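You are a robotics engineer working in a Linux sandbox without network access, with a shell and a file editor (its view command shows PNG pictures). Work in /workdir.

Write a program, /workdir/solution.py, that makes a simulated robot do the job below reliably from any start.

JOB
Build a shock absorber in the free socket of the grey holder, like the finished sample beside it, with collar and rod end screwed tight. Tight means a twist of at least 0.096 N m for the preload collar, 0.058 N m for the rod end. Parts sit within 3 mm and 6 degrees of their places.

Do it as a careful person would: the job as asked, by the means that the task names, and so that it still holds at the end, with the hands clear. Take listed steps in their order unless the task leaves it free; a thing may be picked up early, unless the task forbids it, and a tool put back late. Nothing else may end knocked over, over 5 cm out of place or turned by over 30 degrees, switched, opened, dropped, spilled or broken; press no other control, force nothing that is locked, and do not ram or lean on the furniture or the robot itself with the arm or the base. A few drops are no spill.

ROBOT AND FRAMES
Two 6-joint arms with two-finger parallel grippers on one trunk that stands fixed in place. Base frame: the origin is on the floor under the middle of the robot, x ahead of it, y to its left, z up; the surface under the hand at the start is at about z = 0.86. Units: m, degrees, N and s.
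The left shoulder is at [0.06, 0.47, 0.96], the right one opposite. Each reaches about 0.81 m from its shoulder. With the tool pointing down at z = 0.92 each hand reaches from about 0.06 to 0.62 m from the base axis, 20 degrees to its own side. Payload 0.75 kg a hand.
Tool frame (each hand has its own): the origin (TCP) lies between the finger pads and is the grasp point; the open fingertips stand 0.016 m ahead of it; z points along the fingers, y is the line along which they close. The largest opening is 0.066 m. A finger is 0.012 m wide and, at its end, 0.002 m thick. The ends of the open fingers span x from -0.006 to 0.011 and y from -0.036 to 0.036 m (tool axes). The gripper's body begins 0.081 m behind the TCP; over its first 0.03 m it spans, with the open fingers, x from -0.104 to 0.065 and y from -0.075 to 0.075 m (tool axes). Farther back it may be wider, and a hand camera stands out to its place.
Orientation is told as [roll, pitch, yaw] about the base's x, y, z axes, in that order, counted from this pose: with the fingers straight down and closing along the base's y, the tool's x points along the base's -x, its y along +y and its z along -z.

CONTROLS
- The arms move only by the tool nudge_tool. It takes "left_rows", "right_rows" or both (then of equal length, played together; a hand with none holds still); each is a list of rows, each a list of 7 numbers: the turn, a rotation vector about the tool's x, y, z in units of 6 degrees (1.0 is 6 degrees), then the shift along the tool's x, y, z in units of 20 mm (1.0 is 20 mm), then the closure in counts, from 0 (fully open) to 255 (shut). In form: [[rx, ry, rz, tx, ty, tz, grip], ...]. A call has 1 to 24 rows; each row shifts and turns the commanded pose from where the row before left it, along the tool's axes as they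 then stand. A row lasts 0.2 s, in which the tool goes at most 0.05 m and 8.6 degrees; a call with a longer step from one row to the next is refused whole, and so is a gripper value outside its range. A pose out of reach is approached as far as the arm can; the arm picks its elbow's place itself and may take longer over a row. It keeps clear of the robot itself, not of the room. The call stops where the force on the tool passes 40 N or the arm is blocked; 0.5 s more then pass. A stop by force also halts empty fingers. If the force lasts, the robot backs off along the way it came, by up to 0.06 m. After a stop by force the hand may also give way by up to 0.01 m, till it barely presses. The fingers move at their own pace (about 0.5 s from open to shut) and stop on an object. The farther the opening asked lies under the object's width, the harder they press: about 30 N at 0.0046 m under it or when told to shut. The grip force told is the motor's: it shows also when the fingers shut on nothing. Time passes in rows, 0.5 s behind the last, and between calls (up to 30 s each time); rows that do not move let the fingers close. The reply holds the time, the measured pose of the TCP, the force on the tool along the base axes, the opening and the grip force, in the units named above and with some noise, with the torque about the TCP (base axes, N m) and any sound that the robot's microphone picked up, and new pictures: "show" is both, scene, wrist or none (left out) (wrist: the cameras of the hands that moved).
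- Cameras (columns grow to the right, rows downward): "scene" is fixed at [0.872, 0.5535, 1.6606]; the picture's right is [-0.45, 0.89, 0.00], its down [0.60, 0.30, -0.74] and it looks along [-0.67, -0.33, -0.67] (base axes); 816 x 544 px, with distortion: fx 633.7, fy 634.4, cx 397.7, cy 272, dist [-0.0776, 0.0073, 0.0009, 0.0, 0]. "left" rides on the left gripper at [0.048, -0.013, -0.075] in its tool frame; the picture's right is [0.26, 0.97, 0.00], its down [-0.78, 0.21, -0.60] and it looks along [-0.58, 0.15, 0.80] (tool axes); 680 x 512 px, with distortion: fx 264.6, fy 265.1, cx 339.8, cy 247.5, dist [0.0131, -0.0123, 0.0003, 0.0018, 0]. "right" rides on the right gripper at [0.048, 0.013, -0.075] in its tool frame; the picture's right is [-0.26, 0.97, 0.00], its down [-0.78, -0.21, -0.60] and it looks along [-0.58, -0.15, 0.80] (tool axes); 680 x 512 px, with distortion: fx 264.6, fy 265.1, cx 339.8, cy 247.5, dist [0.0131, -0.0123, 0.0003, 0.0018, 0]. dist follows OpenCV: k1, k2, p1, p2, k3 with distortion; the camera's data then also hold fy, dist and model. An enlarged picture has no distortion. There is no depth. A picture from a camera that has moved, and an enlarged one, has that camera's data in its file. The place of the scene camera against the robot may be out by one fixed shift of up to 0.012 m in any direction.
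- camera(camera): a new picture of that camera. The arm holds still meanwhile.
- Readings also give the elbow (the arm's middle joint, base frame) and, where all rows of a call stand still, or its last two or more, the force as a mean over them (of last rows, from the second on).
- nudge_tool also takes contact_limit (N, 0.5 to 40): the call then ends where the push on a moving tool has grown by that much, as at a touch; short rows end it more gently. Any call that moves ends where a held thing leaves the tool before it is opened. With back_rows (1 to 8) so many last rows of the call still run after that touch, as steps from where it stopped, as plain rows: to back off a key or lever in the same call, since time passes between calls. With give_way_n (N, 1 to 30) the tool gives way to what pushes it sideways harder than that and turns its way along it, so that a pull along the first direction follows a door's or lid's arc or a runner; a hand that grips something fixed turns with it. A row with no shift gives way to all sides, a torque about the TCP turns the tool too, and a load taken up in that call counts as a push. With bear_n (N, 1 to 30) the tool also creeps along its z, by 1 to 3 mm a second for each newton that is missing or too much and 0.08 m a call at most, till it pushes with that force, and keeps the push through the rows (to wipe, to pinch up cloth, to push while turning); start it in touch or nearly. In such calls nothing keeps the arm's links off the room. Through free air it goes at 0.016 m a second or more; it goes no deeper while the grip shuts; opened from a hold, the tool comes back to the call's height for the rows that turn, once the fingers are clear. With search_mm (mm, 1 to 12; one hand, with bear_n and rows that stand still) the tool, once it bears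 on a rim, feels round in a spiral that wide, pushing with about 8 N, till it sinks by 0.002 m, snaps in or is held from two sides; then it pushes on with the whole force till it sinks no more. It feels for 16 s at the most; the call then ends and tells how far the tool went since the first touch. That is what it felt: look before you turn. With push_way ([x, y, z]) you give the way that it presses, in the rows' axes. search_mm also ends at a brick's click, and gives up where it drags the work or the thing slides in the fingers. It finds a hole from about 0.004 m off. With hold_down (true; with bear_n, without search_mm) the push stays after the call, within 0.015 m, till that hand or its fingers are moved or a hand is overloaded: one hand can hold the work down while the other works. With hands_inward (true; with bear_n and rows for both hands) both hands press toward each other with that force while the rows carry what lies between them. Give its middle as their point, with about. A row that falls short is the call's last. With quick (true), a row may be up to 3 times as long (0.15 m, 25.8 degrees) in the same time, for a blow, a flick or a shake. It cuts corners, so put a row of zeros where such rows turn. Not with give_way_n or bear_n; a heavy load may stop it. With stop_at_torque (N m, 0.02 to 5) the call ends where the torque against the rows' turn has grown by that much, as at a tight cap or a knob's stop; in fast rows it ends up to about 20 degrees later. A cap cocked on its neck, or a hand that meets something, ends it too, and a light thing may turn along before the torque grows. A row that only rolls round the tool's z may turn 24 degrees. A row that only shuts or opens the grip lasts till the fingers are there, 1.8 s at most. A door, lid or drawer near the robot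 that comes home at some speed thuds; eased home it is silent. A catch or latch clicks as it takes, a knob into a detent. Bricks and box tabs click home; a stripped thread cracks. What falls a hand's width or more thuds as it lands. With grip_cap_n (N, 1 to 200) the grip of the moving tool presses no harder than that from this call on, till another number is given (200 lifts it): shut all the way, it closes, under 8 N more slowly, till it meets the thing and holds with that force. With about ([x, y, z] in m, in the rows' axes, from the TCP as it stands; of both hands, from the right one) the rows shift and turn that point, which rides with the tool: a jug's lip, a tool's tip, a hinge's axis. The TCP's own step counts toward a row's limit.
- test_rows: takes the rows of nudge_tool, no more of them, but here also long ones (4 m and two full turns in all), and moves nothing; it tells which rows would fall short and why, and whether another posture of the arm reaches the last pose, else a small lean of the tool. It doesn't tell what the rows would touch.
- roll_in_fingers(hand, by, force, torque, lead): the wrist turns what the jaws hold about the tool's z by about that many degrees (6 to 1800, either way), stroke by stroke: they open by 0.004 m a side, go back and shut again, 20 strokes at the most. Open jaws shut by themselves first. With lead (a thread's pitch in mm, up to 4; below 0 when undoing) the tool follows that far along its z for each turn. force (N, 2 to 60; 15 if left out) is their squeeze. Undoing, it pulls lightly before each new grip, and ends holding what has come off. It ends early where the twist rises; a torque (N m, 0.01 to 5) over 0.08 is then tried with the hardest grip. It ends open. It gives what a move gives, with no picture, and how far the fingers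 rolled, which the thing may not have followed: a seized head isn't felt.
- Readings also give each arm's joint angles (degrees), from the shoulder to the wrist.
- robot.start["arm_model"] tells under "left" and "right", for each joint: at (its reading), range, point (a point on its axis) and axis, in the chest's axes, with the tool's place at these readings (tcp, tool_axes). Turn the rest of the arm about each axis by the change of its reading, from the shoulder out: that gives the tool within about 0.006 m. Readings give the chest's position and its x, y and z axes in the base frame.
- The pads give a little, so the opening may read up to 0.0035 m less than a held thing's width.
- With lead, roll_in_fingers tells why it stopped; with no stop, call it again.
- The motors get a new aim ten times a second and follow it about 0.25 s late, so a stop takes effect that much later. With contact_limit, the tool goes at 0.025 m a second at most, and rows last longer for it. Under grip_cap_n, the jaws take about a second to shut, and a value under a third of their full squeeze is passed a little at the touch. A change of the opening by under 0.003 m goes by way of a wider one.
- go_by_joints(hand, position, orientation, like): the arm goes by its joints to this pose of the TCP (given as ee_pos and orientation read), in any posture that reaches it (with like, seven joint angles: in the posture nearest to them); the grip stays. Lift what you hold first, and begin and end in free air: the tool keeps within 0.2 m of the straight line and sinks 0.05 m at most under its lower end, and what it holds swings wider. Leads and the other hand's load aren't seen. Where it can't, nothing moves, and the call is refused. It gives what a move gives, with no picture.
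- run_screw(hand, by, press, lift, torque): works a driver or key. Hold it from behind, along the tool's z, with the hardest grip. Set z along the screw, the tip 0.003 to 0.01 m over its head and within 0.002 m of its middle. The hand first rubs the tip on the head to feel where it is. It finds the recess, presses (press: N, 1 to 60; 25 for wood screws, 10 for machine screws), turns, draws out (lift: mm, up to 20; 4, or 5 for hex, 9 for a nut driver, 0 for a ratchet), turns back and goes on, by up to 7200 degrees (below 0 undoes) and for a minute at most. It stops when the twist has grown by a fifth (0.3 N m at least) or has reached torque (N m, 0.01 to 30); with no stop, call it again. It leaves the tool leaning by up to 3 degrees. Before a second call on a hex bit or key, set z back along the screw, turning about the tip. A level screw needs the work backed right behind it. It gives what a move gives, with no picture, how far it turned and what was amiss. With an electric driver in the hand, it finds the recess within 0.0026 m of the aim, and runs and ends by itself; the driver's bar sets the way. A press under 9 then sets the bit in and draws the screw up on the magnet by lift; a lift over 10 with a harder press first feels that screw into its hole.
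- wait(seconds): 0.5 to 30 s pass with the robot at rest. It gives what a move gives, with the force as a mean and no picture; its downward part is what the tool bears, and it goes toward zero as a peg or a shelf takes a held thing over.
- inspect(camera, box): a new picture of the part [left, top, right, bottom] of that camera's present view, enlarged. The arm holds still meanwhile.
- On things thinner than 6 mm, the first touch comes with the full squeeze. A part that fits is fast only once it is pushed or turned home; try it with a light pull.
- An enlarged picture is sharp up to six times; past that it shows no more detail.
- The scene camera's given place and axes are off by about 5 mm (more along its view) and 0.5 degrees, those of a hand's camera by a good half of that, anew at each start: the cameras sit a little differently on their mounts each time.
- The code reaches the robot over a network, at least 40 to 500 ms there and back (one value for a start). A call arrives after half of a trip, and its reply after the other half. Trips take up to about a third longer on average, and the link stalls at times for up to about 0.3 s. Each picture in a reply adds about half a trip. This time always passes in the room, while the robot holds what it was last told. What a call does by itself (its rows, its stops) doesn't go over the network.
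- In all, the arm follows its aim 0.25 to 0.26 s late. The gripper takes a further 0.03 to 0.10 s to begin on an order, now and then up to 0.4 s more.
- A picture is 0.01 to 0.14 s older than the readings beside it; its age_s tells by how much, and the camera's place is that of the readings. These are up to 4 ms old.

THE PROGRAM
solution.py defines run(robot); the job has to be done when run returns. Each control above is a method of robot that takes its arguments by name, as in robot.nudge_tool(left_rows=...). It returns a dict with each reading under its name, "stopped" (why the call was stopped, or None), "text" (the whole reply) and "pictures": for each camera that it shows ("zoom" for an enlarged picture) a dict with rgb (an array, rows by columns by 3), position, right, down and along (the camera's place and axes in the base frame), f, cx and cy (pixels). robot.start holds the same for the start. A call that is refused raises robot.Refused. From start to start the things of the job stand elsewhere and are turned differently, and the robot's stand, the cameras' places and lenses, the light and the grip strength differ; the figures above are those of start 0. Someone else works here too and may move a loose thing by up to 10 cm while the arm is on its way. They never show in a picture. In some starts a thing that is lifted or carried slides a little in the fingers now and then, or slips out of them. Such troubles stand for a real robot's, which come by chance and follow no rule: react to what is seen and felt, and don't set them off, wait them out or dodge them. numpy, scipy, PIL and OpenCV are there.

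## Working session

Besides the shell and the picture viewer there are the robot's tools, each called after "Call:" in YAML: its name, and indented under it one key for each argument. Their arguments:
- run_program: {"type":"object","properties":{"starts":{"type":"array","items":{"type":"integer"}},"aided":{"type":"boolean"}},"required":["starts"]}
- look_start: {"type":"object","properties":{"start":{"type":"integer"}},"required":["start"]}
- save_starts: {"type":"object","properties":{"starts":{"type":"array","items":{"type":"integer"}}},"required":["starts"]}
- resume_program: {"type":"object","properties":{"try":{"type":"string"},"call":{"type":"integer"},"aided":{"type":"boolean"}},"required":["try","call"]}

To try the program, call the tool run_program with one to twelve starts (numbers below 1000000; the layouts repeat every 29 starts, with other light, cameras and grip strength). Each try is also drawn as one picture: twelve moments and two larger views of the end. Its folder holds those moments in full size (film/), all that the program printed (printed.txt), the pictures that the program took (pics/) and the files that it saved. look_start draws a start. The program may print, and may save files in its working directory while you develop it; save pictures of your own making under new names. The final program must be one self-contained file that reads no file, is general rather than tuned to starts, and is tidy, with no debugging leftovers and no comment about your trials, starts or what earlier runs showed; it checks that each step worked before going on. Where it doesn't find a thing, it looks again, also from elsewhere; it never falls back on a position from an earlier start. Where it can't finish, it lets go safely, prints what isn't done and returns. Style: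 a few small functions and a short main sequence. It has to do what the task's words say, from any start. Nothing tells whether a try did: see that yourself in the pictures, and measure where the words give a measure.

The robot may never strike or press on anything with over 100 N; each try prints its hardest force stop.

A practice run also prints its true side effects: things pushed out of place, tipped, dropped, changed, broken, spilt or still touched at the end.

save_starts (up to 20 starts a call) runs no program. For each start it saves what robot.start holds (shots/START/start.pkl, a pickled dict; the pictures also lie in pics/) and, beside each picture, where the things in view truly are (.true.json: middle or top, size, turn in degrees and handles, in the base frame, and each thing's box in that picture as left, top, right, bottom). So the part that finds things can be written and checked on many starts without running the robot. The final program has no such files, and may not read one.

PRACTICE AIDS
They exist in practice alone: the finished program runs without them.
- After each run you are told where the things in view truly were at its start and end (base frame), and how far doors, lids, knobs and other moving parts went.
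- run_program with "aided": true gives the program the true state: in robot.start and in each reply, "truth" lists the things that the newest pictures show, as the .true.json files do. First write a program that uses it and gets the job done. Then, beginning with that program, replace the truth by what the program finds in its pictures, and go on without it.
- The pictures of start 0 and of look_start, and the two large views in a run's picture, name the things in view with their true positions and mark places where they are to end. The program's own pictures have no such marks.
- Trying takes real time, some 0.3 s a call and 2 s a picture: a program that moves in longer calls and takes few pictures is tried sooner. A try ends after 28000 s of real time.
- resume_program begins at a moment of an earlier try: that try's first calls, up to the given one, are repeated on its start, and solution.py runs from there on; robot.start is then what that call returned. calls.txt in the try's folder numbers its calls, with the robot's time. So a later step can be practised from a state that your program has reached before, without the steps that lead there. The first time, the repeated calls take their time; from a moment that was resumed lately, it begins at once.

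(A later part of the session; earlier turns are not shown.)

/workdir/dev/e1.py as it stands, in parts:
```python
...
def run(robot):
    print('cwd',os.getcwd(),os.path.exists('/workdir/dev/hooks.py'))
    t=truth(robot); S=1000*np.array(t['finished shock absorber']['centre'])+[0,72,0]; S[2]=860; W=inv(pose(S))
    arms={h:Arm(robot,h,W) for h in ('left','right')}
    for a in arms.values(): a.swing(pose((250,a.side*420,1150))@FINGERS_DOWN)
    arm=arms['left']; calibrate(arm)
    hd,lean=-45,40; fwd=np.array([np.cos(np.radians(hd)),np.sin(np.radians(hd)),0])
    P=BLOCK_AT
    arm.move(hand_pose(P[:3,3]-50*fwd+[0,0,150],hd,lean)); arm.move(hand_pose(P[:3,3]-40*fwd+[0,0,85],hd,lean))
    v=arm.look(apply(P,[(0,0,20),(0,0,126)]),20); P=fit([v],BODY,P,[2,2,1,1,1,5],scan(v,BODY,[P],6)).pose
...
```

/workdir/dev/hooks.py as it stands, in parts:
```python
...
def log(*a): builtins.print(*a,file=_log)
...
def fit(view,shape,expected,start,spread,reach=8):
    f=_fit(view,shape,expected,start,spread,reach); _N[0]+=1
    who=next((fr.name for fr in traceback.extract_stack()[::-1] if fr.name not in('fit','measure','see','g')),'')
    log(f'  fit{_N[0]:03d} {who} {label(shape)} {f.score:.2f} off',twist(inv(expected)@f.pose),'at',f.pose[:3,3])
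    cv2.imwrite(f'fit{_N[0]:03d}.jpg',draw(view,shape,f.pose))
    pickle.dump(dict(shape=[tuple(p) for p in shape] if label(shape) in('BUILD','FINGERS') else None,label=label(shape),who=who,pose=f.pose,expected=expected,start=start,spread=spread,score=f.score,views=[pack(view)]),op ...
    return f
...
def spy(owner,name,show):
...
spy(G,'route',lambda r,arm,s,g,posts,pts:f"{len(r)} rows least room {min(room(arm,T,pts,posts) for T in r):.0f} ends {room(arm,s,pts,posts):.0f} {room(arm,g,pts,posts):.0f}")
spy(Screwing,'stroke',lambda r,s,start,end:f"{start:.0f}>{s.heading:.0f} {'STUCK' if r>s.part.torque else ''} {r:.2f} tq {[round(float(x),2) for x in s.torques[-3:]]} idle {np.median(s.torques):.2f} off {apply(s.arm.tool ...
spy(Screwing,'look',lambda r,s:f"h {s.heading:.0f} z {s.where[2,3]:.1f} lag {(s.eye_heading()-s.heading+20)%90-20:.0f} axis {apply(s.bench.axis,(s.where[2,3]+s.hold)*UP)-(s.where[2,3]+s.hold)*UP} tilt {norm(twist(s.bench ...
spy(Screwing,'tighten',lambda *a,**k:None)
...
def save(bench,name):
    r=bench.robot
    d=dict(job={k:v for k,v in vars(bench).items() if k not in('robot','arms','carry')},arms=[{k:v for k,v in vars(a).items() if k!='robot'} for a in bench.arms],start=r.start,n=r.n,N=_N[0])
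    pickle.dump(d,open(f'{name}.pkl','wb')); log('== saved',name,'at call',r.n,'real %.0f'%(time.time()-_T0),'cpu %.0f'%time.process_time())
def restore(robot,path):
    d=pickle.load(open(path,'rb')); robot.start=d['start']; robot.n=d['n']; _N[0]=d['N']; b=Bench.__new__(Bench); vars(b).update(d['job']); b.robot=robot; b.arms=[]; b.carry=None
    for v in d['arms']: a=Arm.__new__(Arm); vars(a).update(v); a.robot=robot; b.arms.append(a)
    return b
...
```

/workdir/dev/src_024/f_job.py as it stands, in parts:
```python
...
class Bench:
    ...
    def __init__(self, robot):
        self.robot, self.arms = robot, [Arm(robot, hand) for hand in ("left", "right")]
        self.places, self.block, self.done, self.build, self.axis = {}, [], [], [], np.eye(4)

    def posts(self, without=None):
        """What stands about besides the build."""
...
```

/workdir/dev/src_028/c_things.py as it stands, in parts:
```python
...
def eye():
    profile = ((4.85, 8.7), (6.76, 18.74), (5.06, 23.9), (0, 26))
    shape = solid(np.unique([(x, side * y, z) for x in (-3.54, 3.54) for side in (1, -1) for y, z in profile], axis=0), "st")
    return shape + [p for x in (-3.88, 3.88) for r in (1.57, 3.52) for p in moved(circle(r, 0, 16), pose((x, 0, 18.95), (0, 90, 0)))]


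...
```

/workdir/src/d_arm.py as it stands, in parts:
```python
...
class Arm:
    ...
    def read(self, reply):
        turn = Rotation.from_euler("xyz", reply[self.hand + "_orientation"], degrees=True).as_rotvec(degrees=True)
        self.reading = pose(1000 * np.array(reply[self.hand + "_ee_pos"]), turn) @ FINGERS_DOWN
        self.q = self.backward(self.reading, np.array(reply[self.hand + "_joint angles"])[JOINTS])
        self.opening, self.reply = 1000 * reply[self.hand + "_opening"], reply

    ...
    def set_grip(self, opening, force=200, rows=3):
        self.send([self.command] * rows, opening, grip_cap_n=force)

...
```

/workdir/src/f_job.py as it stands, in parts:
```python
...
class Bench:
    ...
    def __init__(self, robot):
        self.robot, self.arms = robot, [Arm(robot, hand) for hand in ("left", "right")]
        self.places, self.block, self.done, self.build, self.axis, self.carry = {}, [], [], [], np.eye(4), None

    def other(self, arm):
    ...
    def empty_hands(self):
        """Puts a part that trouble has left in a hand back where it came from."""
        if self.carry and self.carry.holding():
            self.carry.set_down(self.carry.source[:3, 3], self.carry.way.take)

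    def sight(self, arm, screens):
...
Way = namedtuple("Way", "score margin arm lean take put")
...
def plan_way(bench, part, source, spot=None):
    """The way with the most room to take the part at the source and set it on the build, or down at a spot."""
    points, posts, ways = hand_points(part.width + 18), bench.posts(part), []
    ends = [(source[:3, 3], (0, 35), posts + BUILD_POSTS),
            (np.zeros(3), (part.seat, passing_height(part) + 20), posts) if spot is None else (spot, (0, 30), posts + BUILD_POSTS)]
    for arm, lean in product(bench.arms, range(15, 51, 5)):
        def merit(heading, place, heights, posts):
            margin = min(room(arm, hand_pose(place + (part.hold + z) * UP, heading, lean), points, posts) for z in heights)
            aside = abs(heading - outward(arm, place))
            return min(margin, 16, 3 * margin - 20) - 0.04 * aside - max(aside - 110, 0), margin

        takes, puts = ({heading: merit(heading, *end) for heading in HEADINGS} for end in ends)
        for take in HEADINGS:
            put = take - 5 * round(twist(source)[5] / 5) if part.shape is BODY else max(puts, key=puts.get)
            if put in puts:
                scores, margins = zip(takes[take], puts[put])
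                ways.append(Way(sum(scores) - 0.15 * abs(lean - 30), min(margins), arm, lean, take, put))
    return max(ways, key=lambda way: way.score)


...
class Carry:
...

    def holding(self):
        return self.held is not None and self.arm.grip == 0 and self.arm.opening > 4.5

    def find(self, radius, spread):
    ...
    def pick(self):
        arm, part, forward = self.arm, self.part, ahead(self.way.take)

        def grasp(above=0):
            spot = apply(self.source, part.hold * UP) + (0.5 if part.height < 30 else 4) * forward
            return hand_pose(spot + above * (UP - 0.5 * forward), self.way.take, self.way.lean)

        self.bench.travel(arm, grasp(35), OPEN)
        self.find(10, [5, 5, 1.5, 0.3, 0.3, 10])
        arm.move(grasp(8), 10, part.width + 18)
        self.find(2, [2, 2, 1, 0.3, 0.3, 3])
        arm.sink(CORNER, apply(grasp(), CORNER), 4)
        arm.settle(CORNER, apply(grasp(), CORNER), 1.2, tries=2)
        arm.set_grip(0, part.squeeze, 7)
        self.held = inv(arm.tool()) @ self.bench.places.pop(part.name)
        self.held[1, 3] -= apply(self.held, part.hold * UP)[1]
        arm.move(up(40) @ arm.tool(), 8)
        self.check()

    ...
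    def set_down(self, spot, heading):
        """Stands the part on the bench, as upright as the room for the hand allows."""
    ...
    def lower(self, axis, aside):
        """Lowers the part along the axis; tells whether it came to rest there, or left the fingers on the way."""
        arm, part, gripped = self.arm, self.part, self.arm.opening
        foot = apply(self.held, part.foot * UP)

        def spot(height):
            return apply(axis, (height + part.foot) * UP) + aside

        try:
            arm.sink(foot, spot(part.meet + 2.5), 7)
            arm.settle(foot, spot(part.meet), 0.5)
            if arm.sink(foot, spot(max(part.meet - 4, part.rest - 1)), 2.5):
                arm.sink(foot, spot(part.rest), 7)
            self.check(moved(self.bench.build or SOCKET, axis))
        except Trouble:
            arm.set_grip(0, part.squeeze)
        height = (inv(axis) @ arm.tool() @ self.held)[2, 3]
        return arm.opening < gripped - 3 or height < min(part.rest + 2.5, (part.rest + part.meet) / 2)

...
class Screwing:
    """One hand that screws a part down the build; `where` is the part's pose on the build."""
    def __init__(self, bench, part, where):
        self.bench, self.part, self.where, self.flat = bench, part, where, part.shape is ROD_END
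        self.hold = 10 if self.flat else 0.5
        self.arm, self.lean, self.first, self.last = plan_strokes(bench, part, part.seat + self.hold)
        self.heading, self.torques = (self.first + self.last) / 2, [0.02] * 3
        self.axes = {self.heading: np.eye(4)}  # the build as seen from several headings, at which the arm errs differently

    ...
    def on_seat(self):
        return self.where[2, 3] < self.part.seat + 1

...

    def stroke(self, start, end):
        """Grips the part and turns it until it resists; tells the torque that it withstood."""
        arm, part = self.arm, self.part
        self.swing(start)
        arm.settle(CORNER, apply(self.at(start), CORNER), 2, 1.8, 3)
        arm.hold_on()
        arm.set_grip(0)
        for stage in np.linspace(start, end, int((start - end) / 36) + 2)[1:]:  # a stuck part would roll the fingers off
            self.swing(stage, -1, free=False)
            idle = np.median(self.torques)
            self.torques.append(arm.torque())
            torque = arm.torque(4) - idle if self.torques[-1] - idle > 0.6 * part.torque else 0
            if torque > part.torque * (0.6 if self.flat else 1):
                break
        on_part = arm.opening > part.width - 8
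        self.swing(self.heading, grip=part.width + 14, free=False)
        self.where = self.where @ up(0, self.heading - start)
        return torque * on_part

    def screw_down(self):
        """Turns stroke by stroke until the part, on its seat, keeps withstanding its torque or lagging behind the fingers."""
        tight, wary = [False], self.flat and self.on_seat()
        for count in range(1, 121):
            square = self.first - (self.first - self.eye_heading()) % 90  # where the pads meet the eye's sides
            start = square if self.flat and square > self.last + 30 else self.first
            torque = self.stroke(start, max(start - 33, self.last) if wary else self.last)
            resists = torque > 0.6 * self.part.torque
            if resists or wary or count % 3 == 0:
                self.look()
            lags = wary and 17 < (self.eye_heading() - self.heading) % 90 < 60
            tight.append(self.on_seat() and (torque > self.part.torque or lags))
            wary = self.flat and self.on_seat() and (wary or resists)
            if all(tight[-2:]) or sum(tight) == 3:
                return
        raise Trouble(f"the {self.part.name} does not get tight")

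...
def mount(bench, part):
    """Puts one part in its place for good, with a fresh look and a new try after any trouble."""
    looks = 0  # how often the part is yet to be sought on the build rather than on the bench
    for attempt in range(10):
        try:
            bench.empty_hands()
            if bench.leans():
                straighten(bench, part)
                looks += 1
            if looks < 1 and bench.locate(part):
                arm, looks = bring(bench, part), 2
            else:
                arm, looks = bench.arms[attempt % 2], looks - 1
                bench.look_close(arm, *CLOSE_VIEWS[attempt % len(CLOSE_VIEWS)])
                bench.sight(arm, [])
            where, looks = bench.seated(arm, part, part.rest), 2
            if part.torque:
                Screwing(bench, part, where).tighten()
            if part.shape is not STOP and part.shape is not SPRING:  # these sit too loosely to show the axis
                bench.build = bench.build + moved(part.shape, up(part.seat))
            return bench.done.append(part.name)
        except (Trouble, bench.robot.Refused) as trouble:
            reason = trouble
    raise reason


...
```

```bash
cd /workdir; python3 - <<'E'
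import re,glob,numpy as np
n=0
for f in sorted(glob.glob('runs/02[2-9]_*/log.txt')):
    cur=None; last=None; k=0; ev=[]
    for l in open(f):
        if l.startswith('== saved'): cur=l.split()[2][7:]
        if l.startswith('plan_way'): k=0
        m=re.match(r'\s+fit(\d+) check (\w+) (\S+) off \[(.*?)\] at \[(.*?)\]',l)
        m=re.match(r'check held \[(.*?)\] open (\S+)',l)
        if m:
            x=np.array(m[1].split(),float); k+=1
            if k>1 and last is not None and np.linalg.norm(x[:3]-last[:3])>3.2: ev.append(f"{cur}#{k} d={np.round(x[:3]-last[:3],0)} o{m[2]}")
            last=x
            if k==1: ev.append(f"{cur[:2]}:{x[0]:.0f},{x[2]:.0f}")
    print(f[5:-8].replace('start',''),' '.join(ev))
E
```

```text
022_41 
024_109 bo:40,61 co:10,17 st:11,18 sp:38,50 cu:11,16 en:13,19
024_89 bo:41,60 co:10,17 st:10,17 sp:35,51 cu:11,19 en:13,17 end#4 d=[ 2. -0. -3.] o12.3
025_116 bo:43,56 co:11,17 st:9,15 sp:36,52 cu:12,16 en:12,16
025_117 bo:40,58 co:11,18 st:12,19 sp:35,51 cu:12,19 en:11,16
025_118 bo:39,60 co:10,15 st:12,19 sp:35,52 cu:12,19 en:10,15
025_120 
025_127 bo:42,60 co:9,16 st:13,18 sp:40,47 cu:12,18 en:12,18
025_128 bo:40,60 co:11,15 st:11,17 sp:34,52 cu:11,20 en:9,17
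025_133 
025_135 bo:38,62 co:10,17 st:11,17 sp:39,49 cu:12,18 en:11,16
025_136 bo:40,59 co:10,17 st:10,18 sp:40,45 cu:11,16 en:11,16
025_138 bo:41,57 co:11,17 st:10,18 sp:39,48 cu:11,17 en:14,18
025_140 
025_89 bo:41,60 co:11,17 st:11,18 sp:36,52 cu:11,19 en:12,16
026_128 
027_128 
028_141 bo:39,60 co:10,17 st:11,18 sp:39,51 cu:11,20 en:12,16
028_142 bo:41,60 co:10,17 st:10,17 sp:37,50 spring#3 d=[5. 0. 6.] o24.8 cu:11,21 en:11,18
028_143 bo:41,61 co:10,18 st:10,18 sp:37,49 cu:11,17 en:12,17
028_144 bo:47,53 co:11,16 st:10,17 sp:38,48 cu:11,18 en:10,17
028_145 bo:43,55 co:10,15 st:10,19 sp:34,51 cu:10,18 en:10,18
028_149 bo:38,60 co:11,16 co:10,16 st:12,18 sp:36,49 spring#3 d=[ 2. -0.  3.] o24.4 cu:12,18 en:11,18
028_150 bo:42,62 co:13,18 st:11,18 sp:36,51 cu:9,16 en:11,17
028_151 bo:39,60 co:10,16 st:12,18 sp:34,51 cu:11,20 en:12,17
028_152 
028_157 bo:40,61 co:11,16 st:9,16 sp:34,52 cu:11,19 en:11,17
028_162 bo:45,51 co:10,17 collar#2 d=[-10.  -1. -10.] o28.9 collar#4 d=[-5.  8. -9.] o18.7
028_169 bo:39,60 co:12,17 st:10,18 sp:38,46 cu:8,17 en:12,18
029_143 bo:41,60 co:10,17 st:9,17 sp:38,49 cu:11,17 en:11,17
029_149 bo:40,60 body#5 d=[ 0. -5. -0.] o18.2 co:11,16
029_153 bo:41,60 co:10,16 st:12,18 sp:34,52 cu:11,18 en:11,18
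029_154 bo:38,60 co:11,17 st:12,19 sp:37,48 cu:11,17 en:13,16
029_155 bo:49,49 co:9,16 st:10,17 sp:37,51 cu:9,16 en:11,17
029_156 bo:40,61 co:10,16 st:12,18 sp:38,47 cu:10,16 en:12,18
029_158 bo:48,54 co:11,17 st:12,17 sp:39,48 cu:11,17 en:10,18
029_159 bo:39,59 co:10,17 st:9,15 sp:38,49 cu:11,19 en:10,18
029_160 bo:44,57 co:10,18 st:10,17 sp:33,49 cu:10,17 en:10,19
029_161 bo:50,49 co:11,18 st:10,17 sp:35,52 cu:12,18 en:10,18
029_162 bo:49,54 co:11,18 st:10,18 sp:41,46 cu:10,18 en:11,17
029_169 bo:40,61 co:12,17 st:12,20 sp:38,44 cu:7,17 en:11,17
```

```bash
cd /workdir; cp -r src dev/src_029; python3 - <<'E'
p='src/f_job.py'; s=open(p).read()
def rep(a,b):
    global s
    assert s.count(a)==1,a
    s=s.replace(a,b)
rep('''        self.heading, self.torques = (self.first + self.last) / 2, [0.02] * 3
''','''        self.heading, self.torques = (self.first + self.last) / 2, []
''')
rep('''    def stroke(self, start, end):''','''    def idle_torque(self):
        """What the torque reads at this heading while the part turns freely."""
        return max(np.median([0.02, 0.02] + [torque for heading, torque in self.torques if abs(heading - self.heading) < span])
                   for span in (20, 360))

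    def stroke(self, start, end):''')
rep('''            idle = np.median(self.torques)
            self.torques.append(arm.torque())
            torque = arm.torque(4) - idle if self.torques[-1] - idle > 0.6 * part.torque else 0
''','''            if not self.on_seat():
                self.torques.append((stage, arm.torque()))
            idle = self.idle_torque()
            torque = arm.torque(4) - idle if arm.torque() - idle > 0.6 * part.torque else 0
''')
rep('''        tight, wary = [False], self.flat and self.on_seat()
''','''        tight, wary, turns_on_seat = [], self.flat and self.on_seat(), 0
''')
rep('''            tight.append(self.on_seat() and (torque > self.part.torque or lags))
''','''            turns_on_seat += self.on_seat() * (start - self.heading) / 360
            tight.append(self.on_seat() and (torque > self.part.torque or lags or turns_on_seat > 4))
''')
rep("if all(tight[-2:]) or sum(tight) == 3:","if sum(tight[-5:]) == 3:")
rep('''        if self.carry and self.carry.holding():
            self.carry.set_down(self.carry.source[:3, 3], self.carry.way.take)
''','''        if self.carry and self.carry.holding(anew=True):
            self.carry.set_down(self.carry.source[:3, 3], self.carry.way.take)
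''')
rep('''    def holding(self):
        return self.held is not None and self.arm.grip == 0 and self.arm.opening > 4.5
''','''    def holding(self, anew=False):
        if self.held is None or self.arm.grip > 0:
            return False
        if anew:
            self.arm.set_grip(0, self.part.squeeze, 7)
        return self.arm.opening > 4.5
''')
rep('''        except Trouble:
            arm.set_grip(0, part.squeeze)
''','''        except Trouble:
            self.holding(anew=True)
''')
rep('''        self.places, self.block, self.done, self.build, self.axis, self.carry = {}, [], [], [], np.eye(4), None
''','''        self.places, self.block, self.done, self.build, self.axis = {}, [], [], [], np.eye(4)
        self.carry, self.tried = None, []
''')
rep('''                ways.append(Way(sum(scores) - 0.15 * abs(lean - 30), min(margins), arm, lean, take, put))
''','''                worn = sum(1.5 + 3 * (abs(take - way.take) < 20) for way in bench.tried if way.arm is arm)
                ways.append(Way(sum(scores) - 0.15 * abs(lean - 30) - worn, min(margins), arm, lean, take, put))
''')
rep('''        arm.set_grip(0, part.squeeze, 7)
        self.held = inv''','''        arm.set_grip(0, part.squeeze, 7)
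        self.bench.tried.append(self.way)
        self.held = inv''')
rep('''    looks = 0  # how often the part is yet to be sought on the build rather than on the bench
''','''    looks = 0  # how often the part is yet to be sought on the build rather than on the bench
    bench.tried = []
''')
rep('''    """The way with the most room to take the part at the source and set it on the build, or down at a spot."""''','''    """The roomiest fresh way to take the part at the source and set it on the build, or down at a spot."""''')
open(p,'w').write(s)
p='dev/hooks.py'; s=open(p).read()
rep('''tq {[round(float(x),2) for x in s.torques[-3:]]} idle {np.median(s.torques):.2f}''','''tq [0, {s.last_tq:.2f}] idle {s.idle_torque():.2f}''')
rep('''spy(Screwing,'look',''','''_idle=Screwing.idle_torque
def _idle2(s): s.last_tq=s.arm.torque() if s.arm.grip==0 else s.last_tq; return _idle(s)
Screwing.idle_torque=_idle2
spy(Screwing,'look',''')
rep("if k not in('robot','arms','carry')}","if k not in('robot','arms','carry','tried')}")
rep("b.carry=None","b.carry=None; b.tried=[]")
open(p,'w').write(s)
E
python3 dev/mk.py dev/hooks.py; timeout 500 python3 dev/mock.py 3 2>&1 | tail -5
```

```text
1262 lines
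The shock absorber is built, with collar and rod end tight.
calls 420 robot time 509 cpu 24
```

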